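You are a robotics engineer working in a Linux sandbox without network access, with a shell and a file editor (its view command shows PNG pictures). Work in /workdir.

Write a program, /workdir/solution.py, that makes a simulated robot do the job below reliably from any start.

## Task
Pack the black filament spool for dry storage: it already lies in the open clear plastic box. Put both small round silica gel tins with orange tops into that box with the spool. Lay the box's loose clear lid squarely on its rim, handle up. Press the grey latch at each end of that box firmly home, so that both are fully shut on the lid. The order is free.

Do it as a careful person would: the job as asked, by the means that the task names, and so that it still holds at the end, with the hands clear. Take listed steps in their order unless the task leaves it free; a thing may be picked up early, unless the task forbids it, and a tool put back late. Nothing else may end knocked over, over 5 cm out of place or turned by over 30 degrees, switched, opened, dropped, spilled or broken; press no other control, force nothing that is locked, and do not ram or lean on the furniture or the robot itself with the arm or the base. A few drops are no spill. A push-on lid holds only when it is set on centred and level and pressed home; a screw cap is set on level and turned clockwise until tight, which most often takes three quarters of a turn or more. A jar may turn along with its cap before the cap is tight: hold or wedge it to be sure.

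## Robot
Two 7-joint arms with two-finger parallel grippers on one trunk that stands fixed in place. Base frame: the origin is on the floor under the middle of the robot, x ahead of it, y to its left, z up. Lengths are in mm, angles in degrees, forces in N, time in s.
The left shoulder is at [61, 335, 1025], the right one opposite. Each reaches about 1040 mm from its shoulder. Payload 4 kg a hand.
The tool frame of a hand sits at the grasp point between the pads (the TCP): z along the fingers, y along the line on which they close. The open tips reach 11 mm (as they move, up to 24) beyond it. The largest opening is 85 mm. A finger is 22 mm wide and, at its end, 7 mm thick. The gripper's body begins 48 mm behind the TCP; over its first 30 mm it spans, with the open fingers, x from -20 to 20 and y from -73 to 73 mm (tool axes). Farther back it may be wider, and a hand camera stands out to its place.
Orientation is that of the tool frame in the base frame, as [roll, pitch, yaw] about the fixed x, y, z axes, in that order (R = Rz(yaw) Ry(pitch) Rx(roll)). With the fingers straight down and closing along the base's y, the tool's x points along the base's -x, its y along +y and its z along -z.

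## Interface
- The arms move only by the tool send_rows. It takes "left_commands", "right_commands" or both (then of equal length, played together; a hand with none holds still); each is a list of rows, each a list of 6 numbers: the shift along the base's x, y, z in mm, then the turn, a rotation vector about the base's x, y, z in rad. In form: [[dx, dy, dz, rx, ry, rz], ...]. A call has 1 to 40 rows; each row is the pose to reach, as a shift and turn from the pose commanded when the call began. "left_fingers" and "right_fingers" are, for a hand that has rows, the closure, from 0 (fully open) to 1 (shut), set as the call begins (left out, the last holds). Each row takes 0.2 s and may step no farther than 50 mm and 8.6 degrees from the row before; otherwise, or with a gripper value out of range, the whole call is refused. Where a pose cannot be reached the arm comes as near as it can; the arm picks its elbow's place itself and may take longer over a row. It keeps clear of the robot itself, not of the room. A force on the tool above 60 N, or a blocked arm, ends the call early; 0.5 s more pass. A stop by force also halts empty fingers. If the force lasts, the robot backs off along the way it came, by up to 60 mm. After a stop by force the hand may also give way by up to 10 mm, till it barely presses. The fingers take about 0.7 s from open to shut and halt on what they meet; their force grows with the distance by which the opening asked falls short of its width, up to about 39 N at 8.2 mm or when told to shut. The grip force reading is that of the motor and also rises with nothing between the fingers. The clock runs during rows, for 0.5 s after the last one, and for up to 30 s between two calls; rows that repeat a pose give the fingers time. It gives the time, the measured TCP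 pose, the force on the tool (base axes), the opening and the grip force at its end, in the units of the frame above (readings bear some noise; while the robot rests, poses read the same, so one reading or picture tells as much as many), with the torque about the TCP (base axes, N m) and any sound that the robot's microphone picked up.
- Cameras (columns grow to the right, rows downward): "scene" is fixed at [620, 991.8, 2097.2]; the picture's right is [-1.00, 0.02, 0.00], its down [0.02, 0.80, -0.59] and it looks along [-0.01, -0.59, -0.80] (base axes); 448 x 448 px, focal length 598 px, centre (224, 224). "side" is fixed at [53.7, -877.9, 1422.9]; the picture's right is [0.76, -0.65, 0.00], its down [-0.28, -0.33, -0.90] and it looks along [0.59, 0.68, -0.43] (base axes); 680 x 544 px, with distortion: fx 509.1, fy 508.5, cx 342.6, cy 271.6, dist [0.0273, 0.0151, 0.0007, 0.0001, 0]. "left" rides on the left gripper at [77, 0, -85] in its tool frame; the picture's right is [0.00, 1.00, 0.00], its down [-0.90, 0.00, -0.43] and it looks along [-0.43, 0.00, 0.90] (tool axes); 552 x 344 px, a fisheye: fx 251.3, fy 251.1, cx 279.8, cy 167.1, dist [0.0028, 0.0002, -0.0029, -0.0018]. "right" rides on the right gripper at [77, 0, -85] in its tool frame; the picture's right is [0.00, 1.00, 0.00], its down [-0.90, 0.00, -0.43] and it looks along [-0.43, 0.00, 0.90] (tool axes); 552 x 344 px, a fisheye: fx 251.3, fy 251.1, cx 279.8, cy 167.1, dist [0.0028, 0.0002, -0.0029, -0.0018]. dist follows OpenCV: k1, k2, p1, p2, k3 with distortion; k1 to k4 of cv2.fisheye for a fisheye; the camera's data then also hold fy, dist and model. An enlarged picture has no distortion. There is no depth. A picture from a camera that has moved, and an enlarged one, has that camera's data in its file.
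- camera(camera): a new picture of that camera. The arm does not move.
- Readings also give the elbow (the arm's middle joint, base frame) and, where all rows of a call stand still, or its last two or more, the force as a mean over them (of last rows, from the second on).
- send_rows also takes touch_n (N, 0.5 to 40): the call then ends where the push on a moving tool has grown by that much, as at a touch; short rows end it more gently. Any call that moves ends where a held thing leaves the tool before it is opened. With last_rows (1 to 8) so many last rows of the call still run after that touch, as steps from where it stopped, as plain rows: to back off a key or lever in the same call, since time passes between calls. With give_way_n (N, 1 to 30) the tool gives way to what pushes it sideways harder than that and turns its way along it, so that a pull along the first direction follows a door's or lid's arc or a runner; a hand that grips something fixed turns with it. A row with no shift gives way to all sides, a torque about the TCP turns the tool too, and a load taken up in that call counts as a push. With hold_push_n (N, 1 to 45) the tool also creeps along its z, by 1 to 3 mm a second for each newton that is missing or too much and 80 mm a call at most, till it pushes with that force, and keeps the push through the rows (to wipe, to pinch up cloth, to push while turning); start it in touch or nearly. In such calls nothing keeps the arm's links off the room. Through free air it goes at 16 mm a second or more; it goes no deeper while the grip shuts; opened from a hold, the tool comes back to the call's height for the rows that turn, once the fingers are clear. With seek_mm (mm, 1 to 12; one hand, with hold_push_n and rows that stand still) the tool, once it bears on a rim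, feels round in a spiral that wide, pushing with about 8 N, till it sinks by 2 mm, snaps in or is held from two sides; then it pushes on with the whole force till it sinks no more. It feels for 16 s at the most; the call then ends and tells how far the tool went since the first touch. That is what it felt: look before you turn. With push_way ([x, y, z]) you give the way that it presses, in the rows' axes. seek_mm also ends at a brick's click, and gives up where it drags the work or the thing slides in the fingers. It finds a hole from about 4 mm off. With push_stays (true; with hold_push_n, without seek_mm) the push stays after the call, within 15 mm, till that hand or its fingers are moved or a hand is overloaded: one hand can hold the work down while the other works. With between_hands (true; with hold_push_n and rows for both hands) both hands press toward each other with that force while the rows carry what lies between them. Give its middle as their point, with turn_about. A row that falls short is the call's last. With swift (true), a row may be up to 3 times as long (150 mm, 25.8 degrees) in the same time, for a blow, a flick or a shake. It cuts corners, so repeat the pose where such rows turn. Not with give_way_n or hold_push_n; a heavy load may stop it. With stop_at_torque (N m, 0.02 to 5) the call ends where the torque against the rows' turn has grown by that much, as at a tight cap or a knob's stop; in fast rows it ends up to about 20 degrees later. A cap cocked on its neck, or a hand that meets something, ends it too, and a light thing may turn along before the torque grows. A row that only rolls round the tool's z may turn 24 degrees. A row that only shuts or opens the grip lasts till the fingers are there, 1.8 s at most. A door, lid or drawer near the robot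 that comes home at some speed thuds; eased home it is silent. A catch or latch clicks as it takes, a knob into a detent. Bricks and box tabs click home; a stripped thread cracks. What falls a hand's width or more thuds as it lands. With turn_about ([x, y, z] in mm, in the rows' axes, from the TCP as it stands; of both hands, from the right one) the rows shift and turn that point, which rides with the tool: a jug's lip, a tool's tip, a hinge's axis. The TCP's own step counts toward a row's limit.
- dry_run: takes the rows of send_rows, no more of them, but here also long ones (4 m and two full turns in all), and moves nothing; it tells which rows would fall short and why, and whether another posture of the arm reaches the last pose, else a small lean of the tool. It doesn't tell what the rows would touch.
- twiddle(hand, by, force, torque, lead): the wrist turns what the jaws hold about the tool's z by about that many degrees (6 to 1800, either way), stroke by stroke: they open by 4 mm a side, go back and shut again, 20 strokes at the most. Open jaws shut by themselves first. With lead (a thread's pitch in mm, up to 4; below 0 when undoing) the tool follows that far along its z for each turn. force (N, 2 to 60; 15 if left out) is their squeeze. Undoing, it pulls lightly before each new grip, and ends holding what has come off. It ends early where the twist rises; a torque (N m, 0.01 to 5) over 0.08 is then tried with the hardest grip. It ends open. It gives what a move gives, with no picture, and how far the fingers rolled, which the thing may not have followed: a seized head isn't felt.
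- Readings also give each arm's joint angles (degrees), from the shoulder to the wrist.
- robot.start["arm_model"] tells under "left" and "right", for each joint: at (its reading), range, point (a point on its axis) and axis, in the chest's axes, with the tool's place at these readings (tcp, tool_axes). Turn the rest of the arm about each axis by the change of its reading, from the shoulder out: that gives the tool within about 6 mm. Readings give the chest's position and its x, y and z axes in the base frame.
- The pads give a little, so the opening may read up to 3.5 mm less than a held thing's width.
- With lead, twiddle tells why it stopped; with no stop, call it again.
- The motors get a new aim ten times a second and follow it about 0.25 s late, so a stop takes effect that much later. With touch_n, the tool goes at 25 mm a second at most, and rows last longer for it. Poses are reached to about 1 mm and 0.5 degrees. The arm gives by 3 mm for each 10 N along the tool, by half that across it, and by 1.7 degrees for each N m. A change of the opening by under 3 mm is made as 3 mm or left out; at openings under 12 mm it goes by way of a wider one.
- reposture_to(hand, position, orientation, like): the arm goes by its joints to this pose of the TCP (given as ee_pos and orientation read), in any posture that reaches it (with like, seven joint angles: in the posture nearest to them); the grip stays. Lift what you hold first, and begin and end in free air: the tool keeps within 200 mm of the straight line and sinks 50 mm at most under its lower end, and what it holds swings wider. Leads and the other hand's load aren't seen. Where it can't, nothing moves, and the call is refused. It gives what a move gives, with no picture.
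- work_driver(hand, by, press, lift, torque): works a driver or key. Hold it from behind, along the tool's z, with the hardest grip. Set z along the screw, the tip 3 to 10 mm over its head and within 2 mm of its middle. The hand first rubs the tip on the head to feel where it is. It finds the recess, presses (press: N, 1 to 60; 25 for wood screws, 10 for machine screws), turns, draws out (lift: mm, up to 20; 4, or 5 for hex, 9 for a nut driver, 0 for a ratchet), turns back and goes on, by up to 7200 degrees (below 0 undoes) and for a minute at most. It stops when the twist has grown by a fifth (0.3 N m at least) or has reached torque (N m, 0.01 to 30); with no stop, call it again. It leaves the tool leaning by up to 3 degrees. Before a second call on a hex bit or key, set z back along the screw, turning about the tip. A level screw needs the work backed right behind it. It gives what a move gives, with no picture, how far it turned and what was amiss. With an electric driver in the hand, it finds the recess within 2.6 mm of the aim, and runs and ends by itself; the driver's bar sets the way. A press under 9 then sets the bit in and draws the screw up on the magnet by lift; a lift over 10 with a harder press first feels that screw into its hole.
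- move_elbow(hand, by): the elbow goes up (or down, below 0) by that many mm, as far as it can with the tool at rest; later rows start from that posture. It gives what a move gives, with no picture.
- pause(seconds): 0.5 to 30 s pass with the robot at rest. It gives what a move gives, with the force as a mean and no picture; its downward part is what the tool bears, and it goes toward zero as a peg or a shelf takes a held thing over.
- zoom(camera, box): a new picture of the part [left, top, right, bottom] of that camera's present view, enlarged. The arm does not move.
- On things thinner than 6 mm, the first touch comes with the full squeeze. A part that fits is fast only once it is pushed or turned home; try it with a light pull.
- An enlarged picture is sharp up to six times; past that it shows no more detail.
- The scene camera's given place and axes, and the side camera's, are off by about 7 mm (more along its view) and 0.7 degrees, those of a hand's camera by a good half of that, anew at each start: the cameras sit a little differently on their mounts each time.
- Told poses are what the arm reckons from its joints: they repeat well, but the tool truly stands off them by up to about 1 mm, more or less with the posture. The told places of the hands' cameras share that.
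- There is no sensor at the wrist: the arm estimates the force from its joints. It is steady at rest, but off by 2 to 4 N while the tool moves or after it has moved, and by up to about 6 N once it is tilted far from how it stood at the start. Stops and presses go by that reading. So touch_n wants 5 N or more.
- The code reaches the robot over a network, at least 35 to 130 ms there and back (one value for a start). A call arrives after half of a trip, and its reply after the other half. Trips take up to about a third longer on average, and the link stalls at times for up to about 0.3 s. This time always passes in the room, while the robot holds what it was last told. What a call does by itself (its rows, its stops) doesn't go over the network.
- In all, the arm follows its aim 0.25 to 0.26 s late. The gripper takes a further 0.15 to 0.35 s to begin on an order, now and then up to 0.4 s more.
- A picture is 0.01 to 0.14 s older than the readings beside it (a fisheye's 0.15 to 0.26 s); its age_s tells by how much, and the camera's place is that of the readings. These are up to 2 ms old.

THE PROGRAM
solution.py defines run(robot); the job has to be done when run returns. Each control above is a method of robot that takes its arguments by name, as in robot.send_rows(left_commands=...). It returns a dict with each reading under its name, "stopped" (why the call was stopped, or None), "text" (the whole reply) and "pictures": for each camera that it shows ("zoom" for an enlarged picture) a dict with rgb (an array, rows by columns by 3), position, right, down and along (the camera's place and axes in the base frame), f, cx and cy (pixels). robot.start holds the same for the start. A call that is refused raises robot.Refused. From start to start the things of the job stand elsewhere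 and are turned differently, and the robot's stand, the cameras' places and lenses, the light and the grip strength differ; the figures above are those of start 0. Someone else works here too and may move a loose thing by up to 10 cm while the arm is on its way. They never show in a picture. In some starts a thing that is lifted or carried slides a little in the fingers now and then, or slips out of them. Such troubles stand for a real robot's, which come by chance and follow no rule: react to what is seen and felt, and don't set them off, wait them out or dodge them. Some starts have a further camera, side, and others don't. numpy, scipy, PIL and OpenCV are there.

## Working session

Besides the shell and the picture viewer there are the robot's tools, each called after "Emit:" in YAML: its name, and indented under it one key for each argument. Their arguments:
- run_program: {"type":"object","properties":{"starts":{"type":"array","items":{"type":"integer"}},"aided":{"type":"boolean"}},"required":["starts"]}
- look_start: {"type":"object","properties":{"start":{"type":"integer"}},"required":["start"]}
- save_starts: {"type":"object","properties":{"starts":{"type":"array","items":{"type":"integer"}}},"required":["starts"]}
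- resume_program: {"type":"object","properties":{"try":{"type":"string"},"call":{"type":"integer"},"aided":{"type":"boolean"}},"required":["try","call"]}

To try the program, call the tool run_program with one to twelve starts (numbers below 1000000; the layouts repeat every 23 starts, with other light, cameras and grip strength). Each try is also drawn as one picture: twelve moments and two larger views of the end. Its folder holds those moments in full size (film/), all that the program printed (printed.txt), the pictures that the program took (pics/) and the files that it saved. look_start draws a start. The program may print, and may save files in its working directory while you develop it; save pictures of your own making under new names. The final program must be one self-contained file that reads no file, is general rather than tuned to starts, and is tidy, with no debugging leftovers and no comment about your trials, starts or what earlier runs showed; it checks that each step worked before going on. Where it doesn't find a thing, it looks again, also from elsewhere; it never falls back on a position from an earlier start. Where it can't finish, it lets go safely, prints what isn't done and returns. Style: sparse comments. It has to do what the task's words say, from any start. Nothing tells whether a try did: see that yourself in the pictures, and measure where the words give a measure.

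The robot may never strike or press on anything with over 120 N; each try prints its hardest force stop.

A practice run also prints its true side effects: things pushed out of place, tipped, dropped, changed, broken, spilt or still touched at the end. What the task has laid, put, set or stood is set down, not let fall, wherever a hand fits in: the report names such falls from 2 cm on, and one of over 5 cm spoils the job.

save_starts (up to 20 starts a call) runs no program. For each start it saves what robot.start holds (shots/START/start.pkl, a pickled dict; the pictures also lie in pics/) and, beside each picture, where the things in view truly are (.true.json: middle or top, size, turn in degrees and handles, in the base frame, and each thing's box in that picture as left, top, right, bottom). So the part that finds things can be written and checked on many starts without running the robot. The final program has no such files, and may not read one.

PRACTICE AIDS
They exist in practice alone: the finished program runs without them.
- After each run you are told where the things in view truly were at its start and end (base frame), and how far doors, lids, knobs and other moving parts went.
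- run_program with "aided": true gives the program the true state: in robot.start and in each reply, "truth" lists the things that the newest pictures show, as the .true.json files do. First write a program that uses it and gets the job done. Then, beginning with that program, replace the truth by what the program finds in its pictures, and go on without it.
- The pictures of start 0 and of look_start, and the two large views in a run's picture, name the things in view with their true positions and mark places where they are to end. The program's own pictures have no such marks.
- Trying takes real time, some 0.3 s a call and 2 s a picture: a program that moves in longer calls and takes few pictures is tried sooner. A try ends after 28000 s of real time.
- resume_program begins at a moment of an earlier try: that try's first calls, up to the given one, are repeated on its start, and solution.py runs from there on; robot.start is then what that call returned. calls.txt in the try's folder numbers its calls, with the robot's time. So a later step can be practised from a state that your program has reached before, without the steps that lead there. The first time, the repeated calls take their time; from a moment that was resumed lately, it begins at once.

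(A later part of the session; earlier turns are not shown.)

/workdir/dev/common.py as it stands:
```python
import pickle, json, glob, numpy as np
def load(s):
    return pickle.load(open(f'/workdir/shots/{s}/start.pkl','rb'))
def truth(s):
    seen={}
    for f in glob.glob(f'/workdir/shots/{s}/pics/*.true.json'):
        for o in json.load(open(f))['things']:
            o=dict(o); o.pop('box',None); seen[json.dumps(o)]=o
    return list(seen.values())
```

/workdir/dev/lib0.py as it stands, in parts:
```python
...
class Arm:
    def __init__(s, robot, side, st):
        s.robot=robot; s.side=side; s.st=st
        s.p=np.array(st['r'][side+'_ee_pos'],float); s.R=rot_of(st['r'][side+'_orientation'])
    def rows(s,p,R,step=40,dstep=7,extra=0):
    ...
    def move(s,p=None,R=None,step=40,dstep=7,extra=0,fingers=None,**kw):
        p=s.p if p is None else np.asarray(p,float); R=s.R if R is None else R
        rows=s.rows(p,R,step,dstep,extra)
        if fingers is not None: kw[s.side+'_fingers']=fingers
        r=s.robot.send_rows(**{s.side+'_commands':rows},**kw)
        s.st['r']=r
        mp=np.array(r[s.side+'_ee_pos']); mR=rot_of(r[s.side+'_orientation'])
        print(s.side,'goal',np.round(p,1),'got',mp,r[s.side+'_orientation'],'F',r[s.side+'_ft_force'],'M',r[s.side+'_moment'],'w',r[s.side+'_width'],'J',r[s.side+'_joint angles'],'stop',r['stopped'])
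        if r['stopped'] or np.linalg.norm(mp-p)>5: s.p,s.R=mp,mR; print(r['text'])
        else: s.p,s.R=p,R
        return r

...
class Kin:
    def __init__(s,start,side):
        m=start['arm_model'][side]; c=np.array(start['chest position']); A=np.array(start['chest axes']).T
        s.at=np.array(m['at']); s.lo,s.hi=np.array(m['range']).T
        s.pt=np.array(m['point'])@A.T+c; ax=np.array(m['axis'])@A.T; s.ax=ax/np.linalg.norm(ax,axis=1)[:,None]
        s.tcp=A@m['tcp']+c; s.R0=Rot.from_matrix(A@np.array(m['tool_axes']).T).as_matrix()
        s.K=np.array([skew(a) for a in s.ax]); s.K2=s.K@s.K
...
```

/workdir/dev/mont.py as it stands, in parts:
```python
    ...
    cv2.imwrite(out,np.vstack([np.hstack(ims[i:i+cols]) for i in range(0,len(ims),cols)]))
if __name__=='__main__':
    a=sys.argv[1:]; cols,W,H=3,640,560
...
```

View /workdir/dev/m.png

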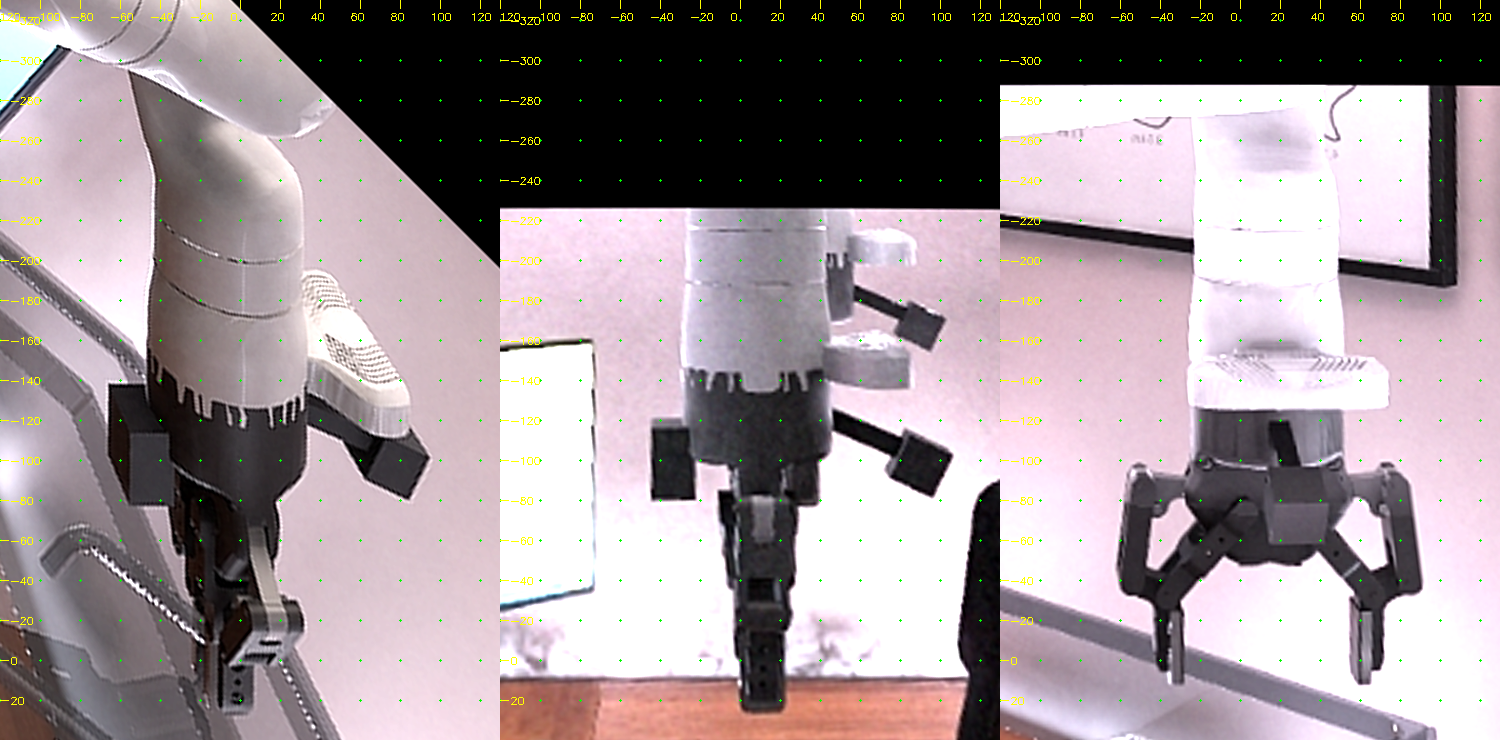

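```bash
mkdir -p /workdir/dev/parts; cd /workdir/dev/parts; cat > a_geom.py <<'E'
"""Puts both silica gel tins into the storage box, lays the lid on and presses both latches home."""
import itertools

import cv2
import numpy as np
from scipy.spatial.transform import Rotation

# Box frame: origin under its middle, x across, y along. Lid frame: likewise, with the handle at -y.
DESK = 740.0
BOX_HALF = np.array([166.5, 244.0])
FLOOR_HALF = np.array([142.5, 215.0])
RIM, FLOOR = 240.0, 4.0
PIVOT_Y, PIVOT_Z, LATCH_HALF, LATCH_OPEN = 252.0, 200.0, 90.0, 70.0
LID_HALF = np.array([171.5, 249.0])
SKIRT, LID_TOP = 12.0, 15.0
HANDLE_Y, HANDLE_Z, POST = -100.0, 43.0, 50.0
TIN_RADIUS, TIN_HEIGHT = 24.0, 22.0
SPOOL_RADIUS, SPOOL_TOP = 100.0, 66.0
TRAVEL = DESK + RIM + 130
UP = np.array([0.0, 0.0, 1.0])


class Trouble(Exception):
    """A step did not work out."""


def pose(position=(0, 0, 0), turn=(0, 0, 0)):
    """A 4x4 pose from a position and a rotation vector in degrees."""
    T = np.eye(4)
    T[:3, :3] = Rotation.from_rotvec(turn, degrees=True).as_matrix()
    T[:3, 3] = position
    return T


def flat(x, y, z, yaw):
    return pose((x, y, z), (0, 0, yaw))


def tool(position, heading, lean, roll=0.0):
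    """Fingers down, camera towards the heading, then the tips leant that way and rolled to its left."""
    return (flat(*position, heading) @ pose(turn=(roll, 0, 0)) @ pose(turn=(0, -lean, 0))
            @ np.diag([1.0, -1.0, -1.0, 1.0]))


def shifted(T, by):
    return pose(by) @ T


def raised(T, z):
    return shifted(T, (z - T[2, 3]) * UP)


def apply(T, points):
    return np.asarray(points, float) @ T[:3, :3].T + T[:3, 3]


def inverse(T):
    return np.linalg.inv(T)


def yaw_of(T):
    return np.degrees(np.arctan2(T[1, 0], T[0, 0]))


def tilt_of(T):
    return np.degrees(np.arccos(np.clip(T[2, 2], -1, 1)))


def bearing(v):
    return np.degrees(np.arctan2(v[1], v[0]))


def towards(heading):
    return np.array([np.cos(np.radians(heading)), np.sin(np.radians(heading)), 0.0])


def wrap(angle):
    return (angle + 180.0) % 360.0 - 180.0


def difference(A, B):
    """Shift and rotation vector (rad) from A to B; either may be a stack of poses."""
    turn = B[..., :3, :3] @ np.swapaxes(A[..., :3, :3], -1, -2)
    return B[..., :3, 3] - A[..., :3, 3], Rotation.from_matrix(turn).as_rotvec()


def apart(A, B):
    shift, turn = difference(A, B)
    return np.linalg.norm(shift, axis=-1), np.degrees(np.linalg.norm(turn, axis=-1))


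def between(A, B, share):
    shift, turn = difference(A, B)
    T = np.array(A)
    T[..., :3, 3] += share * shift
    T[..., :3, :3] = Rotation.from_rotvec(share * turn).as_matrix() @ A[..., :3, :3]
    return T


def outline(half, z=0.0, count=9):
    along = np.linspace(-1, 1, count)
    unit = [(a, s) for s in (-1, 1) for a in along] + [(s, a) for s in (-1, 1) for a in along]
    return np.c_[np.array(unit) * half, np.full(len(unit), z)]


def latch_frame(end, angle):
    """In the box frame: origin on the hinge, y inward and z up the plate of the latch at that end."""
    return flat(0, end * PIVOT_Y, PIVOT_Z, 90 * (end + 1)) @ pose(turn=(angle, 0, 0))

E
cat > c_motion.py <<'E'

def slab_distance(offsets):
    """Signed distance to a block, from a point's offsets beyond each pair of its faces."""
    d = np.stack(offsets, -1)
    return np.linalg.norm(np.maximum(d, 0), axis=-1) + np.minimum(d.max(-1), 0)


class Obstacles:
    """Distances to the box, to its latches and to upright cylinders (x, y, radius, top)."""

    def __init__(self, box, cylinders=(), lidded=False, latches=(-1, 1)):
        self.to_box, self.cylinders, self.lidded, self.latches = inverse(box), cylinders, lidded, latches

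    def __call__(self, points):
        x, y, z = np.moveaxis(apply(self.to_box, points), -1, 0)
        if self.lidded:
            near = [slab_distance([abs(x) - LID_HALF[0], abs(y) - LID_HALF[1], z - RIM - 12]),
                    slab_distance([abs(x) - 55, abs(y) - 105, z - RIM - 38])]
        else:
            height = np.clip(z / RIM, 0, 1)
            inside = np.maximum(abs(x) - FLOOR_HALF[0] - 10 * height, abs(y) - FLOOR_HALF[1] - 15 * height)
            outside = slab_distance([abs(x) - BOX_HALF[0], abs(y) - BOX_HALF[1]])
            near = [slab_distance([np.maximum(outside, -inside), z - RIM])]
        near += [slab_distance([abs(x) - LATCH_HALF, abs(end * y - PIVOT_Y - 25) - 29, abs(z - PIVOT_Z - 16) - 20])
                 for end in self.latches]
        near += [slab_distance([np.hypot(points[..., 0] - cx, points[..., 1] - cy) - radius, points[..., 2] - top])
                 for cx, cy, radius, top in self.cylinders]
        return np.min(near, axis=0)


def hand_balls(opening):
    """Balls (x, y, z, radius) in the tool frame that cover the wrist and the gripper."""
    balls = [(0, 0, z, 41) for z in (-270, -235, -200, -165, -135)]
    balls += [(0, 0, -108, 39), (0, 0, -68, 23), (80, 0, -97, 21), (-44, 0, -107, 27)]
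    for s in (-1, 1):
        pad = s * (opening / 2 + 4)
        balls += [(56, s * 28, -155, 23), (0, s * 54, -85, 21), (0, s * (opening / 2 + 22), -45, 19),
                  (0, s * 30, -60, 21), (0, s * (opening / 2 + 16), -20, 15)]
        balls += [(x, pad, z, 6) for x in (-6, 6) for z in (-5, 5, 15)]
    return np.array(balls, float)


def hand_clearance(poses, opening, obstacles):
    balls = hand_balls(opening)
    centres = np.einsum('...ij,bj->...bi', poses[..., :3, :3], balls[:, :3]) + poses[..., None, :3, 3]
    return (obstacles(centres) - balls[:, 3]).min(-1)


class Kinematics:
    """One arm's model, evaluated for many postures at once."""

    def __init__(self, start, side):
        model = start['arm_model'][side]
        chest, axes = np.array(start['chest position']), np.array(start['chest axes'])
        self.zero = np.array(model['at'])
        self.low, self.high = np.array(model['range']).T
        self.points = np.array(model['point']) @ axes + chest
        self.axes = np.array(model['axis']) @ axes
        self.axes /= np.linalg.norm(self.axes, axis=1)[:, None]
        self.cross = np.array([np.cross(np.eye(3), a) for a in self.axes])
        self.tcp = np.array(model['tcp']) @ axes + chest
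        self.turn = Rotation.from_matrix((np.array(model['tool_axes']) @ axes).T).as_matrix()
        self.shoulder = self.points[1]
        self.hand_length = np.linalg.norm(self.tcp - self.points[5])
        self.span = np.linalg.norm(np.diff(self.points[[1, 3, 5]], axis=0), axis=1).sum()

    def forward(self, q):
        angles = np.radians(q - self.zero)[..., None, None]
        turns = np.eye(3) + np.sin(angles) * self.cross + (1 - np.cos(angles)) * (self.cross @ self.cross)
        R, t = np.tile(np.eye(3), (len(q), 1, 1)), np.zeros((len(q), 3))
        points, axes = [], []
        for i in range(7):
            points.append(R @ self.points[i] + t)
            axes.append(R @ self.axes[i])
            R = R @ turns[:, i]
            t = points[-1] - R @ self.points[i]
        T = np.tile(np.eye(4), (len(q), 1, 1))
        T[:, :3, :3], T[:, :3, 3] = R @ self.turn, R @ self.tcp + t
        return T, np.stack(points, 1), np.stack(axes, 1)

    def approach(self, q, goals, rounds):
        """Follows the goals with the least joint motion, as the arm does; also gives the error left."""
        for _ in range(rounds):
            T, points, axes = self.forward(q)
            shift, turn = difference(T, goals)
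            error = np.c_[shift, 300 * turn]
            J = np.concatenate([np.cross(axes, T[:, None, :3, 3] - points), 300 * axes], 2)
            step = (J @ np.linalg.solve(np.swapaxes(J, 1, 2) @ J + 100 * np.eye(6), error[..., None]))[..., 0]
            step /= np.maximum(1, abs(step).max(1) / 0.35)[:, None]
            q = np.clip(q + np.degrees(step), self.low, self.high)
        return q, np.linalg.norm(error, axis=1), points

    def stretch(self, poses):
        """How far the wrist is from the shoulder, as a share of the arm's length."""
        wrist = poses[..., :3, 3] - self.hand_length * poses[..., :3, 2]
        return np.linalg.norm(wrist - self.shoulder, axis=-1) / self.span

    def postures(self, goals):
        """Several elbow-up postures for each goal: their joint angles and which goal each belongs to."""
        seeds = list(itertools.product((-45, -20, 0, 20, 45), (-110, 0, 110)))
        owner = np.repeat(np.arange(len(goals)), len(seeds))
        swivel, twist = np.tile(seeds, (len(goals), 1)).T
        q = np.tile([0.0, 35, 0, 75, 0, 60, 0], (len(owner), 1))
        q[:, 2], q[:, 6] = swivel, twist
        wanted = goals[owner, :3, 3] - self.hand_length * goals[owner, :3, 2] - self.points[0]
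        now = self.forward(q)[1][:, 5] - self.points[0]
        q[:, 0] = wrap(bearing(wanted.T) - bearing(now.T)) * np.sign(self.axes[0, 2])
        q, error, _ = self.approach(q, goals[owner], 25)
        return q[error < 1], owner[error < 1]

    def rate(self, q, paths, obstacles):
        """The cost of following each path from its posture; infinite where that fails or comes too near."""
        margin, room, elbow = np.full((3, len(q)), np.inf)
        ok = np.ones(len(q), bool)
        for k in range(1, paths.shape[1]):
            length, angle = apart(paths[:, k - 1], paths[:, k])
            steps = int(max(length.max() / 35, angle.max() / 7)) + 1
            for i in range(1, steps + 1):
                q, error, points = self.approach(q, between(paths[:, k - 1], paths[:, k], i / steps), 3)
                ok &= error < 3
                margin = np.minimum(margin, np.minimum(q - self.low, self.high - q).min(1))
                links = np.stack([points[:, 3] + s * (points[:, 5] - points[:, 3]) for s in np.linspace(0, 1, 6)], 1)
                room = np.minimum(room, np.minimum(obstacles(links), links[..., 2] - DESK - 100).min(1) - 48)
                outward = (points[:, 3, 1] - self.shoulder[1]) * np.sign(self.shoulder[1])
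                elbow = np.minimum(elbow, points[:, 3, 2] - self.shoulder[2] - np.maximum(outward, 0))
        cost = np.maximum(0, 25 - margin) + 0.8 * np.maximum(0, 45 - room) + 0.1 * np.maximum(0, 200 - elbow)
        return np.where(ok & (margin > 4) & (room > 8), cost, np.inf)


class Route:
    """A chain of tool poses, the first of them in free air, with what its maker wants to keep about it."""

    def __init__(self, poses, cost=0.0, **notes):
        self.poses, self.cost, self.posture, self.arm = np.array(poses), cost, None, None
        self.__dict__.update(notes)


def closure(opening):
    return float(np.clip(1 - opening / 85.0, 0, 1))


class Arm:
    def __init__(self, robot, side):
        self.robot, self.side = robot, side
        self.model = Kinematics(robot.start, side)
        self.read(robot.start)
        self.aim = self.at

    def read(self, reply):
        self.at = pose(reply[self.side + '_ee_pos'])
        self.at[:3, :3] = Rotation.from_euler('xyz', reply[self.side + '_orientation'], degrees=True).as_matrix()
        self.joints = np.array(reply[self.side + '_joint angles'], float)
        self.width = reply[self.side + '_width']
        self.force = np.array(reply.get(self.side + '_mean force') or reply[self.side + '_ft_force'], float)

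    def rows(self, poses):
        return [np.r_[difference(self.aim, T)].tolist() for T in poses]

    def move(self, *goals, step=40.0, rest=0, opening=None, touch=None):
        """Goes straight through the goals, step mm a row. With touch, tells whether it was stopped by one."""
        chain, last = [], self.aim
        for goal in goals:
            length, angle = apart(last, goal)
            count = int(max(length / step, angle / min(7.0, step / 5)) * 1.2) + 1
            shares = np.arange(1, count + 1) / count
            chain += [between(last, goal, s - 0.2 * np.sin(2 * np.pi * s) / (2 * np.pi)) for s in shares]
            last = goal
        chain += [last] * rest
        extras = {} if touch is None else {'touch_n': touch}
        if opening is not None:
            extras[self.side + '_fingers'] = closure(opening)
        for first in range(0, len(chain), 40):
            part = chain[first:first + 40]
            reply = self.robot.send_rows(**{self.side + '_commands': self.rows(part)}, **extras)
            self.read(reply)
            self.aim = part[-1]
            if reply['stopped'] or apart(self.at, self.aim)[0] > 20:
                self.aim = self.at
                if touch is None or not reply['stopped']:
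                    raise Trouble(f"the {self.side} arm stopped short: {reply['stopped'] or 'out of reach'}")
                return True
        return False

    def grip(self, opening):
        self.move(rest=6, opening=opening)

    def rise(self, z=TRAVEL):
        if self.aim[2, 3] < z - 5:
            self.move(raised(self.aim, z))

    def best_route(self, routes, obstacles, stay=False):
        """The cheapest route that the arm can follow, from its present posture or (unless stay) a new one."""
        routes = [r for r in routes if 0.38 < self.model.stretch(r.poses).min()
                  and self.model.stretch(r.poses).max() < 0.988]
        routes = sorted(routes, key=lambda r: r.cost)[:30]
        if not routes:
            return None
        paths, base = np.array([r.poses for r in routes]), np.array([r.cost for r in routes])
        onward = np.concatenate([np.tile(self.aim, (len(routes), 1, 1, 1)), paths], 1)
        costs = base + self.model.rate(np.tile(self.joints, (len(routes), 1)), onward, obstacles)
        cost, index, posture = costs.min(), costs.argmin(), None
        if not stay and cost > base.min() + 8:
            q, owner = self.model.postures(paths[:, 0])
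            if len(q):
                onward[:, 0] = paths[:, 0]
                costs = (base[owner] + self.model.rate(q, onward[owner], obstacles)
                         + 5 + 0.02 * abs(q - self.joints).max(1))
                if costs.min() < cost:
                    cost, index, posture = costs.min(), owner[costs.argmin()], q[costs.argmin()]
        if not np.isfinite(cost):
            return None
        return Route(**{**routes[index].__dict__, 'cost': cost, 'posture': posture, 'arm': self})

    def begin(self, route, opening=None):
        """Goes to the first pose of a route."""
        T = route.poses[0]
        if route.posture is None:
            self.move(T, rest=2, opening=opening)
            return
        try:
            reply = self.robot.reposture_to(
                hand=self.side, position=T[:3, 3].tolist(), like=route.posture.tolist(),
                orientation=Rotation.from_matrix(T[:3, :3]).as_euler('xyz', degrees=True).tolist())
        except self.robot.Refused as refusal:
            raise Trouble(f'the {self.side} arm could not change its posture: {refusal}')
        self.read(reply)
        self.aim = self.at if reply['stopped'] else T
        if reply['stopped']:
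            raise Trouble(f"the {self.side} arm stopped short: {reply['stopped']}")
        self.move(rest=3, opening=opening)

E
```

```text
(no output)
```

```bash
cd /workdir/dev/parts; cat > b_aided.py <<'E'

import json
class Eyes:
    def __init__(self, robot):
        self.robot = robot; self.box = self.lid = self.spool = None; self.tins = []; self.angles = {-1: 70, 1: 70}
        self.log = []
        self.take(robot.start, 'start')

    def take(self, reply, tag):
        tins = []
        for o in reply.get('truth', []):
            n = o['name']
            if n == 'low storage box rim':
                self.box = flat(o['top'][0], o['top'][1], DESK, o['yaw'])
            elif n == 'low storage box lid':
                self.lid = flat(o['centre'][0], o['centre'][1], o['centre'][2] - 25, o['yaw']); self.lid_tilt = o['tilt']; self.lid_raw = o
            elif n == 'silica gel tin':
                tins.append(np.array(o['centre']))
            elif n == 'filament spool':
                self.spool = np.array(o['centre'])
            elif n.endswith('latch') and n.startswith('low storage'):
                self.angles[-1 if 'front' in n else 1] = o['now']
        self.seen = tins
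        if len(tins) == 2 or not self.tins:
            self.tins = tins
        elif tins:
            k = int(np.argmin([np.linalg.norm(t - tins[0]) for t in self.tins])); self.tins[k] = tins[0]
        if self.spool is None:
            self.spool = apply(self.box, [10, -108, 35])

    def look(self, camera, tag):
        reply = self.robot.camera(camera=camera)
        self.take(reply, tag)
        keep = [o for o in reply['truth'] if o['name'].startswith(('low storage', 'silica', 'filament spool'))]
        self.log.append(dict(tag=tag, camera=camera, position=list(map(float, reply['pictures'][camera]['position'])), truth=keep))
        json.dump(self.log, open('looks.json', 'w'))
        print('look', tag, camera, 'box', self.box[:2, 3], yaw_of(self.box).round(), 'lid', self.lid_raw['centre'], self.lid_raw['yaw'], self.lid_raw['tilt'], 'tins', [t.tolist() for t in self.seen], self.angles)

E
cat > d_job.py <<'E'

CAMERA = np.array([77.0, 0.0, -85.0])
CAMERA_LEAN = 25.4


def tip_depth(lean, opening):
    """How far the fingers' lowest corner lies under the tool point."""
    reach = 26.5 - 14 * (opening / 85.0) ** 2.5
    return reach * np.cos(np.radians(lean)) + 12 * abs(np.sin(np.radians(lean)))


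def cheapest(routes):
    return min((r for r in routes if r), key=lambda r: r.cost, default=None)


class Job:
    def __init__(self, robot):
        self.robot = robot
        self.arms = [Arm(robot, side) for side in ('left', 'right')]
        self.eyes = Eyes(robot)
        self.lidded = False

    def obstacles(self, tins=()):
        things = [(*t[:2], TIN_RADIUS, t[2] + TIN_HEIGHT / 2) for t in tins]
        things.append((*self.eyes.spool[:2], SPOOL_RADIUS, DESK + SPOOL_TOP))
        return Obstacles(self.eyes.box, things, self.lidded)

    def other(self, arm):
        return self.arms[arm is self.arms[0]]

    def park(self, arm):
        """Draws the hand back in front of its shoulder."""
        arm.rise()
        shoulder = arm.model.shoulder
        if np.hypot(*(arm.aim[:2, 3] - shoulder[:2])) < 400 and abs(arm.aim[1, 3]) > 280:
            return
        side = np.sign(shoulder[1])
        routes = [Route([tool((*(shoulder + 340 * towards(side * turn))[:2], TRAVEL + 60), heading, 10)], abs(turn - 15) / 5)
                  for turn in (0, 15, 30) for heading in range(0, 360, 45)]
        route = arm.best_route(routes, self.obstacles())
        if route:
            arm.begin(route)

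    def view(self, arm, target, distance, turn=0.0):
        """Points the hand camera at the target from about that distance, turned that much from the arm's line."""
        line = bearing(target - arm.model.shoulder)
        routes = []
        for scale, slant, share in itertools.product((1, 0.85, 1.15), (0, 12, 24, 36, 48), (1, 0.7, 0.4)):
            heading = line + share * turn
            ray = np.sin(np.radians(slant)) * towards(heading) - np.cos(np.radians(slant)) * UP
            T = tool((0, 0, 0), heading, slant + CAMERA_LEAN - 8)
            T = shifted(T, target - scale * distance * ray - apply(T, CAMERA))
            if T[2, 3] > TRAVEL - 40:
                routes.append(Route([T], 40 * abs(scale - 1) + slant / 3 + (1 - share) * abs(turn) / 2))
        route = arm.best_route(routes, self.obstacles())
        if not route:
            return False
        arm.rise()
        arm.begin(route, opening=85)
        print('view', arm.side, route.poses[0][:3, 3].round(), route.cost, route.posture is not None, arm.joints)
        return True

    def study_box(self, arm):
        self.park(self.other(arm))
        for turn in (-45, 45, 0):
            if self.view(arm, apply(self.eyes.box, [0, 0, RIM]), 400, turn):
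                self.eyes.look(arm.side, 'box')

    def in_box(self, tin):
        return bool(np.all(abs(apply(inverse(self.eyes.box), tin)[:2]) < FLOOR_HALF))

    def tin_routes(self, arm, tin, others, opening):
        box, obstacles = self.eyes.box, self.obstacles(others)
        spots = [apply(box, (x, y, FLOOR)) for x in (-75, -25, 25, 75) for y in (-150, -100, -50, 0, 50, 100, 150)]
        spots = [s for s in spots if obstacles(s + 10 * UP) > TIN_RADIUS + 22]
        headings, routes = range(0, 360, 15), []

        def over(base, heading, lean):
            return tool(base - 12 * np.sin(np.radians(lean)) * towards(heading)
                        + (tip_depth(lean, 2 * TIN_RADIUS) + 2) * UP, heading, lean)

        def column_costs(poses, width, wanted):
            column = np.array([[raised(T, z) for z in np.linspace(T[2, 3], DESK + RIM + 60, 9)] for T in poses])
            room = hand_clearance(column, width, obstacles).min(1)
            stretch = arm.model.stretch(column).max(1)
            costs = 1.5 * np.maximum(0, wanted - room) + 200 * np.maximum(0, stretch - 0.92)
            return np.where((room > 3) & (stretch < 0.985), costs, np.inf)

        foot = tin - TIN_HEIGHT / 2 * UP
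        for lean in (0, 10, 20, 30, 40, -10, -20):
            picks = [over(foot, h, lean) for h in headings]
            places = [over(s, h, lean) for s in spots for h in headings]
            pick_costs, place_costs = column_costs(picks, opening, 20), column_costs(places, 62, 35)
            pairs = []
            for i, j in itertools.product(np.flatnonzero(np.isfinite(pick_costs)), np.flatnonzero(np.isfinite(place_costs))):
                line = bearing(foot - arm.model.shoulder)
                pairs.append((pick_costs[i] + place_costs[j] + abs(wrap(headings[i] - headings[j % len(headings)])) / 20
                              + abs(wrap(headings[i] - line)) / 25 + abs(lean - 15) / 5, i, j))
            chosen = set()
            for cost, i, j in sorted(pairs):
                if i in chosen:
                    continue
                chosen.add(i)
                pick, place, high = picks[i], places[j], DESK + RIM + 70
                routes.append(Route([raised(pick, TRAVEL), shifted(pick, 60 * UP), pick, raised(pick, high),
                                     raised(place, high), place, raised(place, TRAVEL - 30)], cost))
        return routes

    def put_tin(self, index):
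        eyes, opening = self.eyes, 76
        def plan(arms, stay=False):
            others = [t for k, t in enumerate(eyes.tins) if k != index]
            return cheapest(arm.best_route(self.tin_routes(arm, eyes.tins[index], others, opening), self.obstacles(others), stay) for arm in arms)
        route = plan(self.arms)
        if not route:
            raise Trouble('no way to reach a tin')
        arm = route.arm
        print('tin route', arm.side, route.cost, route.posture, [(T[:3, 3].round().tolist(), round(yaw_of(T)), round(180 - tilt_of(T))) for T in route.poses[[2, 5]]])
        self.park(self.other(arm))
        arm.rise()
        was = eyes.tins[index].copy()
        arm.begin(route, opening)
        eyes.look(arm.side, 'tin_high')
        if np.linalg.norm(eyes.tins[index] - was) > 10:
            raise Trouble('the tin was moved')
        _, near, pick, up, across, place, out = route.poses
        arm.move(near, rest=2)
        eyes.look(arm.side, 'tin_near')
        if np.linalg.norm(eyes.tins[index] - was) > 10:
            raise Trouble('the tin was moved')
        arm.move(pick, step=10, touch=12)
        arm.grip(0)
        print('grip', arm.width, arm.at[:3, 3], arm.force)
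        if abs(arm.width - 47) > 4:
            arm.grip(opening)
            raise Trouble('missed the tin')
        arm.move(shifted(pick, 15 * UP), step=8, rest=2)
        eyes.look(arm.side, 'tin_held')
        arm.move(up, across, step=30, rest=2)
        eyes.look(arm.side, 'tin_across')
        print('across', arm.width)
        arm.move(shifted(place, 25 * UP), step=30, rest=2)
        eyes.look(arm.side, 'tin_low')
        arm.move(place, step=5, touch=8)
        print('placed', arm.width, arm.at[:3, 3], arm.force)
        arm.grip(62)
        arm.move(shifted(place, 90 * UP), step=25, rest=2)
        eyes.look(arm.side, 'tin_placed')
        arm.move(out, rest=2, opening=62)
        eyes.look(arm.side, 'tin_out')

    def lid_gap(self, lid):
        """How far the lid is from the box and its latches, seen from above."""
        x, y = apply(inverse(self.eyes.box) @ lid, outline(LID_HALF, count=21))[:, :2].T
        return min(slab_distance([abs(x) - BOX_HALF[0], abs(y) - BOX_HALF[1]]).min(),
                   slab_distance([abs(x) - LATCH_HALF, abs(y) - PIVOT_Y - 54]).min())

    def lid_routes(self, arm, lid):
        box, obstacles = self.eyes.box, self.obstacles()
        local = apply(inverse(box), lid[:3, 3])
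        away = box[:3, 1] * np.sign(local[1]) if abs(local[1]) > BOX_HALF[1] else box[:3, 0] * np.sign(local[0])
        aside = next((d for d in range(0, 150, 10) if self.lid_gap(shifted(lid, d * away)) > 25), 150) * away
        back = -towards(bearing(lid[:3, 3] - arm.model.shoulder))
        back -= away * min(0.0, back @ away)
        carry, routes = DESK + RIM + 40, []
        for lean, post, flip, pull in itertools.product(range(15, 55, 5), (0, 180), (0, 180), (20, 80)):
            s, c = np.sin(np.radians(lean)), np.cos(np.radians(lean))
            grip = tool((POST - 24 * s + 8 * c) * towards(post) + (0, HANDLE_Y, LID_TOP + tip_depth(lean, 10) + 0.5), post, lean)
            seat = box @ flat(0, 0, RIM - SKIRT, flip)
            lifted = shifted(lid, 22 * UP)
            clear = shifted(lifted, aside + pull * back)
            high, above = raised(clear, carry), raised(seat, carry)
            middle = between(high, above, 0.5)
            middle = shifted(middle, -90 * towards(bearing(middle[:3, 3] - arm.model.shoulder)))
            pick = lid @ grip
            start = raised(shifted(pick, (pull + 40) * back), TRAVEL - 20)
            poses = np.array([start, shifted(pick, 55 * UP), pick] + [L @ grip for L in (lifted, clear, high, middle, above, seat)])
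            stretch = arm.model.stretch(poses).max()
            if stretch > 0.988:
                continue
            column = np.array([between(poses[a], poses[a + 1], k / 6) for a in (0, 1, 4) for k in range(7)])
            room = hand_clearance(column, 40, obstacles).min()
            if room > 8:
                routes.append(Route(poses, 0.8 * max(0, 40 - room) + 200 * max(0, stretch - 0.93) + abs(lean - 35) / 4
                                    + pull / 30 + apart(lid, seat)[1] / 20, grip=grip, flip=flip, lean=lean))
        return routes

    def lid_plan(self, lid):
        return cheapest(arm.best_route(self.lid_routes(arm, lid), self.obstacles()) for arm in self.arms)

    def drag_lid(self):
        """Slides the lid along the desk to where a hand can take it by the handle's corner."""
        lid, obstacles = self.eyes.lid, self.obstacles()
        handle = apply(lid, (0, HANDLE_Y, HANDLE_Z))
        arm = min(self.arms, key=lambda a: np.linalg.norm(handle - a.model.shoulder))
        line = bearing(arm.model.shoulder - handle)
        for length, turn in itertools.product((50, 75, 100, 125), (0, -35, 35, -70, 70)):
            goal = shifted(lid, length * towards(line + turn))
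            if self.lid_gap(goal) < min(20, self.lid_gap(lid)):
                continue
            if not any(arm.model.stretch(r.poses).max() < 0.975 for r in self.lid_routes(arm, goal)) or not self.lid_plan(goal):
                continue
            routes = []
            for post, lean, roll in itertools.product((0, 180), (0, 15, 30), (0, -12, 12, -22, 22, -32, 32)):
                grip = tool((0, HANDLE_Y, HANDLE_Z + 5), post, lean, roll)
                pick, drop = lid @ grip, goal @ grip
                start = raised(shifted(pick, 120 * towards(line)), TRAVEL - 20)
                poses = np.array([start, pick @ pose((0, 0, -60)), pick, drop, drop @ pose((0, 0, -60)),
                                  raised(shifted(drop, 60 * towards(line)), TRAVEL - 20)])
                column = np.array([between(poses[a], poses[a + 1], k / 6) for a in range(5) for k in range(7)])
                if hand_clearance(column, 40, obstacles).min() > 15:
                    routes.append(Route(poses, abs(roll) / 4 + abs(lean - 15) / 5 + 200 * max(0, arm.model.stretch(poses).max() - 0.93)))
            route = arm.best_route(routes, obstacles)
            if route:
                break
        else:
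            raise Trouble('the lid is out of reach')
        print('drag', length, turn, route.cost)
        _, near, pick, drop, off, out = route.poses
        self.park(self.other(arm))
        arm.rise()
        arm.begin(route, 40)
        arm.move(near, rest=2)
        self.eyes.look(arm.side, 'drag_near')
        arm.move(pick, step=10, touch=12)
        arm.grip(0)
        print('drag grip', arm.width)
        arm.move(drop, step=8, rest=1)
        arm.grip(40)
        arm.move(off, out, rest=2)
        self.eyes.look(arm.side, 'drag_done')

    def settle(self, arm, goal):
        for _ in range(3):
            shift, turn = difference(arm.at, goal)
            if np.linalg.norm(shift) < 0.6 and np.degrees(np.linalg.norm(turn)) < 0.15:
                break
            aim = shifted(arm.aim, shift)
            aim[:3, :3] = Rotation.from_rotvec(turn).as_matrix() @ aim[:3, :3]
            arm.move(aim, rest=2)
            print('  settle', np.round(difference(arm.at, goal)[0], 1), np.degrees(difference(arm.at, goal)[1]).round(2))

    def put_lid(self):
        eyes = self.eyes
        arm = min(self.arms, key=lambda a: np.linalg.norm(eyes.lid[:3, 3] - a.model.shoulder))
        route = self.lid_plan(eyes.lid)
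        if route:
            arm = route.arm
        if arm.side not in self.studied:
            self.study_box(arm); self.studied.add(arm.side)
        for turn in (0, 40):
            if self.view(arm, eyes.lid[:3, 3], 480, turn):
                eyes.look(arm.side, 'lid_view')
        route = self.lid_plan(eyes.lid)
        if not route:
            self.drag_lid()
            route = self.lid_plan(eyes.lid)
            if not route:
                raise Trouble('no way to take the lid')
        arm = route.arm
        print('lid route', arm.side, route.cost, route.posture, route.lean, route.flip, route.poses[:, :3, 3].round().tolist())
        self.park(self.other(arm))
        arm.rise()
        was = eyes.lid.copy()
        arm.begin(route, 60)
        eyes.look(arm.side, 'lid_high')
        _, near, pick, lifted, clear, high, middle, above, seat = route.poses
        if apart(eyes.lid, was)[0] > 5:
            raise Trouble('the lid was moved')
        arm.move(near, rest=2, opening=40)
        eyes.look(arm.side, 'lid_near')
        if apart(eyes.lid, was)[0] > 5:
            raise Trouble('the lid was moved')
        arm.move(pick, step=8, touch=12, rest=1)
        print('at pick', arm.at[:3, 3] - pick[:3, 3], arm.force)
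        arm.grip(0)
        print('grip', arm.width, arm.at[:3, 3] - pick[:3, 3], arm.force)
        eyes.look(arm.side, 'lid_gripped')
        arm.move(lifted, step=5, rest=3)
        eyes.look(arm.side, 'lid_lifted')
        print('  tool', arm.at[:3, 3], arm.width)
        arm.move(clear, high, step=20, rest=3)
        eyes.look(arm.side, 'lid_up')
        arm.move(middle, step=20, rest=3)
        eyes.look(arm.side, 'lid_middle')
        arm.move(above, step=20, rest=3)
        eyes.look(arm.side, 'lid_above')
        print('  tool', arm.at[:3, 3], arm.width)
        fix = (eyes.box[:3, 3] - eyes.lid[:3, 3] + above[:3, 3] - arm.at[:3, 3]) * (1, 1, 0) * -1 * -1
        fix = (eyes.box[:3, 3] - eyes.lid[:3, 3] - (above[:3, 3] - arm.at[:3, 3])) * (1, 1, 0)
        seat = shifted(seat, fix)
        arm.move(shifted(seat, 22 * UP), step=8, rest=2)
        self.settle(arm, shifted(seat, 22 * UP))
        eyes.look(arm.side, 'lid_hover')
        arm.move(shifted(arm.aim, -23 * UP), step=3, touch=12, rest=3)
        print('seat', arm.at[:3, 3] - seat[:3, 3], arm.force)
        eyes.look(arm.side, 'lid_down')
        arm.grip(40)
        self.lidded = True
        arm.move(arm.aim @ pose((0, 0, -70)), step=20, rest=2)
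        eyes.look(arm.side, 'lid_released')
        if self.view(arm, apply(eyes.box, [0, 0, RIM]), 400, 0):
            eyes.look(arm.side, 'lidded')

    def latch_routes(self, arm, end):
        hinge, routes = self.eyes.box @ latch_frame(end, 0), []
        inward = hinge[:3, 1]
        obstacles = Obstacles(self.eyes.box, lidded=True, latches=())
        for turn, lean, along in itertools.product((0, -15, 15, -30, 30, -42, 42, -52, 52), (62, 72), (0, -30, 30)):
            T = tool((0, 0, 0), bearing(inward) + turn, lean)
            corners = apply(T, [(11, y, 25) for y in (-8, 8)])
            tip = corners[np.argmax(corners @ inward)]
            arc = [shifted(T, apply(self.eyes.box @ latch_frame(end, a), (along, -2, 37)) - tip)
                   for a in (105, 90, 75, 60, 45, 30, 15, 3)]
            near = shifted(arc[0], -45 * inward - 25 * T[:3, 2])
            poses = np.array([raised(near, TRAVEL - 20), near] + arc)
            stretch = arm.model.stretch(poses).max()
            balls = hand_balls(0)
            balls = balls[balls[:, 2] < -30]
            room = (obstacles(np.array([apply(P, balls[:, :3]) for P in poses])) - balls[:, 3]).min()
            if room > 5:
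                routes.append(Route(poses, abs(turn) / 4 + abs(lean - 72) / 5 + abs(along) / 4 + 200 * max(0, stretch - 0.93)
                                    + max(0, 20 - room), inward=inward, end=end, note=(turn, lean, along, room)))
        return routes

    def shut_latches(self):
        eyes = self.eyes
        options = [[arm.best_route(self.latch_routes(arm, end), self.obstacles()) for arm, end in zip(self.arms, ends)]
                   for ends in ((1, -1), (-1, 1))]
        options = [o for o in options if all(o)]
        if not options:
            raise Trouble('the latches are out of reach')
        routes = min(options, key=lambda o: sum(r.cost for r in o))
        for route in routes:
            arm = route.arm
            print('latch route', arm.side, route.end, route.cost, route.note, route.posture)
            arm.rise()
            arm.begin(route, 0)
            eyes.look(arm.side, 'latch_high')
            arm.move(route.poses[1], rest=2)
            eyes.look(arm.side, 'latch_near')
            print('  joints', arm.joints, arm.model.forward(arm.joints[None])[1][0, 3].round())
        for route in routes:
            arm = route.arm
            arm.move(route.poses[2], step=15, rest=3)
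            route.rest = arm.force
            for T in route.poses[3:]:
                pass
            arm.move(*route.poses[3:], step=6, rest=3, touch=12)
            print('  arc', arm.at[:3, 3] - route.poses[-1][:3, 3], arm.force - route.rest)
            eyes.look(arm.side, 'latch_pressed')
        for k in range(8):
            rows = {}
            for route in routes:
                arm = route.arm
                goal = shifted(arm.aim, 2 * route.inward)
                rows[arm.side + '_commands'] = arm.rows([goal] * 3)
                arm.aim = goal
            reply = self.robot.send_rows(**rows)
            for route in routes:
                route.arm.read(reply)
            push = [(r.rest - r.arm.force) @ r.inward for r in routes]
            print('  press', np.round(push, 1), [round((r.arm.at[:3, 3] - r.poses[-1][:3, 3]) @ r.inward, 1) for r in routes], [l for l in reply['text'].split('\n') if 'sound' in l or 'click' in l])
            if min(push) > 18 or max(push) > 30:
                break
        rows = {}
        for route in routes:
            arm = route.arm
            goals = [shifted(arm.aim, -d * route.inward) for d in (4, 10, 20, 35, 55, 70, 70, 70)]
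            rows[arm.side + '_commands'] = arm.rows(goals)
            arm.aim = goals[-1]
        reply = self.robot.send_rows(**rows)
        for route in routes:
            route.arm.read(reply)
            eyes.look(route.arm.side, 'latch_shut')
            route.arm.move(raised(route.arm.aim, TRAVEL - 20), rest=2)
            eyes.look(route.arm.side, 'latch_shut_high')

    def attempt(self, step, *args):
        for _ in range(3):
            try:
                return step(*args)
            except Trouble as trouble:
                print('TROUBLE', trouble)
                for arm in self.arms:
                    arm.rise()

    def run(self):
        arm = min(self.arms, key=lambda a: np.linalg.norm(self.eyes.box[:3, 3] - a.model.shoulder))
        self.study_box(arm); self.studied = {arm.side}
        for index in (0, 1):
            self.attempt(self.put_tin, index)
        self.attempt(self.put_lid)
        self.attempt(self.shut_latches)


def run(robot):
    np.set_printoptions(suppress=True, precision=2)
    send = robot.send_rows
    def spy(**kw):
        reply = send(**kw)
        extra = [l for l in reply['text'].split('\n') if not l.startswith(('left_', 'right_', 'chest', 't:', 'left joints', 'right joints'))]
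        if extra or reply['stopped']:
            print('   >>', reply['t'], reply['stopped'], extra)
        return reply
    robot.send_rows = spy
    Job(robot).run()
E
cd ..; cat > fake.py <<'E'
# kinematic stand-in for the robot: checks plans without the simulator
import sys, time, numpy as np, importlib.util
from common import *
from scipy.spatial.transform import Rotation
def loadsol():
    spec=importlib.util.spec_from_file_location('sol','/workdir/solution.py'); m=importlib.util.module_from_spec(spec); spec.loader.exec_module(m); return m
S=loadsol()
class Fake:
    class Refused(Exception): pass
    def __init__(s,n):
        s.start=load(n); s.T=truth(n); s.start['truth']=s.T
        s.k={a:S.Kinematics(s.start,a) for a in('left','right')}; s.q={a:s.k[a].zero[None].copy() for a in s.k}
        s.aim={a:s.k[a].forward(s.q[a])[0][0] for a in s.k}; s.w={a:85 for a in s.k}; s.t=0
    def reply(s):
        r={'stopped':None,'text':'t: 0','t':s.t,'truth':s.T}
        for a in s.k:
            T=s.k[a].forward(s.q[a])[0][0]
            r[a+'_ee_pos']=T[:3,3]; r[a+'_orientation']=Rotation.from_matrix(T[:3,:3]).as_euler('xyz',degrees=True)
            r[a+'_joint angles']=s.q[a][0].round(); r[a+'_width']=s.w[a]; r[a+'_ft_force']=[0,0,0]
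        return r
    def send_rows(s,**kw):
        for a in s.k:
            if a+'_fingers' in kw: s.w[a]=47 if kw[a+'_fingers']==1 else 85*(1-kw[a+'_fingers'])
            base=s.aim[a]; prev=base
            for row in kw.get(a+'_commands',[]):
                T=base.copy(); T[:3,3]+=row[:3]; T[:3,:3]=Rotation.from_rotvec(row[3:]).as_matrix()@T[:3,:3]
                d,an=S.apart(prev,T); assert d<=50 and an<=8.6,(d,an); prev=T
                s.q[a],e,_=s.k[a].approach(s.q[a],T[None],5); s.aim[a]=T; s.t+=.2
        return s.reply()
    def reposture_to(s,hand,position,orientation,like):
        s.q[hand]=np.array([like]); s.aim[hand]=s.k[hand].forward(s.q[hand])[0][0]; s.t+=5; return s.reply()
    def camera(s,camera):
        r=s.reply(); r['pictures']={camera:{'position':[0,0,0]}}; return r
if __name__=='__main__':
    for n in sys.argv[1:]:
        t=time.time(); f=Fake(int(n)); print('=====',n); S.run(f); print('cpu',time.time()-t,'robot',f.t)
E
cd ..; cat dev/parts/{a_geom,b_aided,c_motion,d_job}.py > solution.py; cd dev; python3 fake.py 0 4 8 13 2>&1 | grep -vE "^look|^  |^grip|^across|^placed|^seat|^at pick"
```

```text
===== 0
view left [ 702.  289. 1191.] 18.64650952229539 True [-11.  36.  18.  54. -64.  90.  87.]
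view left [ 654.   25. 1231.] 11.61431850567374 False [ 55.  46.  55.  23.  -6.  94. -50.]
view left [ 697.  133. 1259.] 6.650849363426367 False [ 25.  36.  33.  24. -27.  93.   7.]
TROUBLE no way to reach a tin
TROUBLE no way to reach a tin
TROUBLE no way to reach a tin
TROUBLE no way to reach a tin
TROUBLE no way to reach a tin
TROUBLE no way to reach a tin
view right [ 594.  153. 1191.] 12.0 False [ 64.  48.  10.  30.  43.  85. -70.]
view right [ 747. -106. 1191.] 16.993318574499295 False [-11.  55. -57.  25.  -0.  83.  60.]
view right [ 659.   17. 1231.] 8.042885657525773 False [ 16.  27. -28.  54.  19.  60.  -9.]
view right [ 732. -396. 1116.] 0.0 False [-11.  42. -17.  36.  13.  86.  -4.]
view right [ 677. -471. 1098.] 7.204059004512795 False [-42.  37. -38.  58.  -0.  71.  49.]
lid route right 57.28215916716185 None 40 0 [[620.0, -441.0, 1090.0], [680.0, -441.0, 838.0], [680.0, -441.0, 783.0], [680.0, -441.0, 805.0], [660.0, -451.0, 805.0], [660.0, -451.0, 1063.0], [651.0, -276.0, 1063.0], [841.0, 0.0, 1063.0], [841.0, 0.0, 1011.0]]
TROUBLE the right arm stopped short: out of reach
Traceback (most recent call last):
sol.Trouble: the right arm stopped short: out of reach

During handling of the above exception, another exception occurred:

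Traceback (most recent call last):
sol.Trouble: the right arm stopped short: out of reach
```

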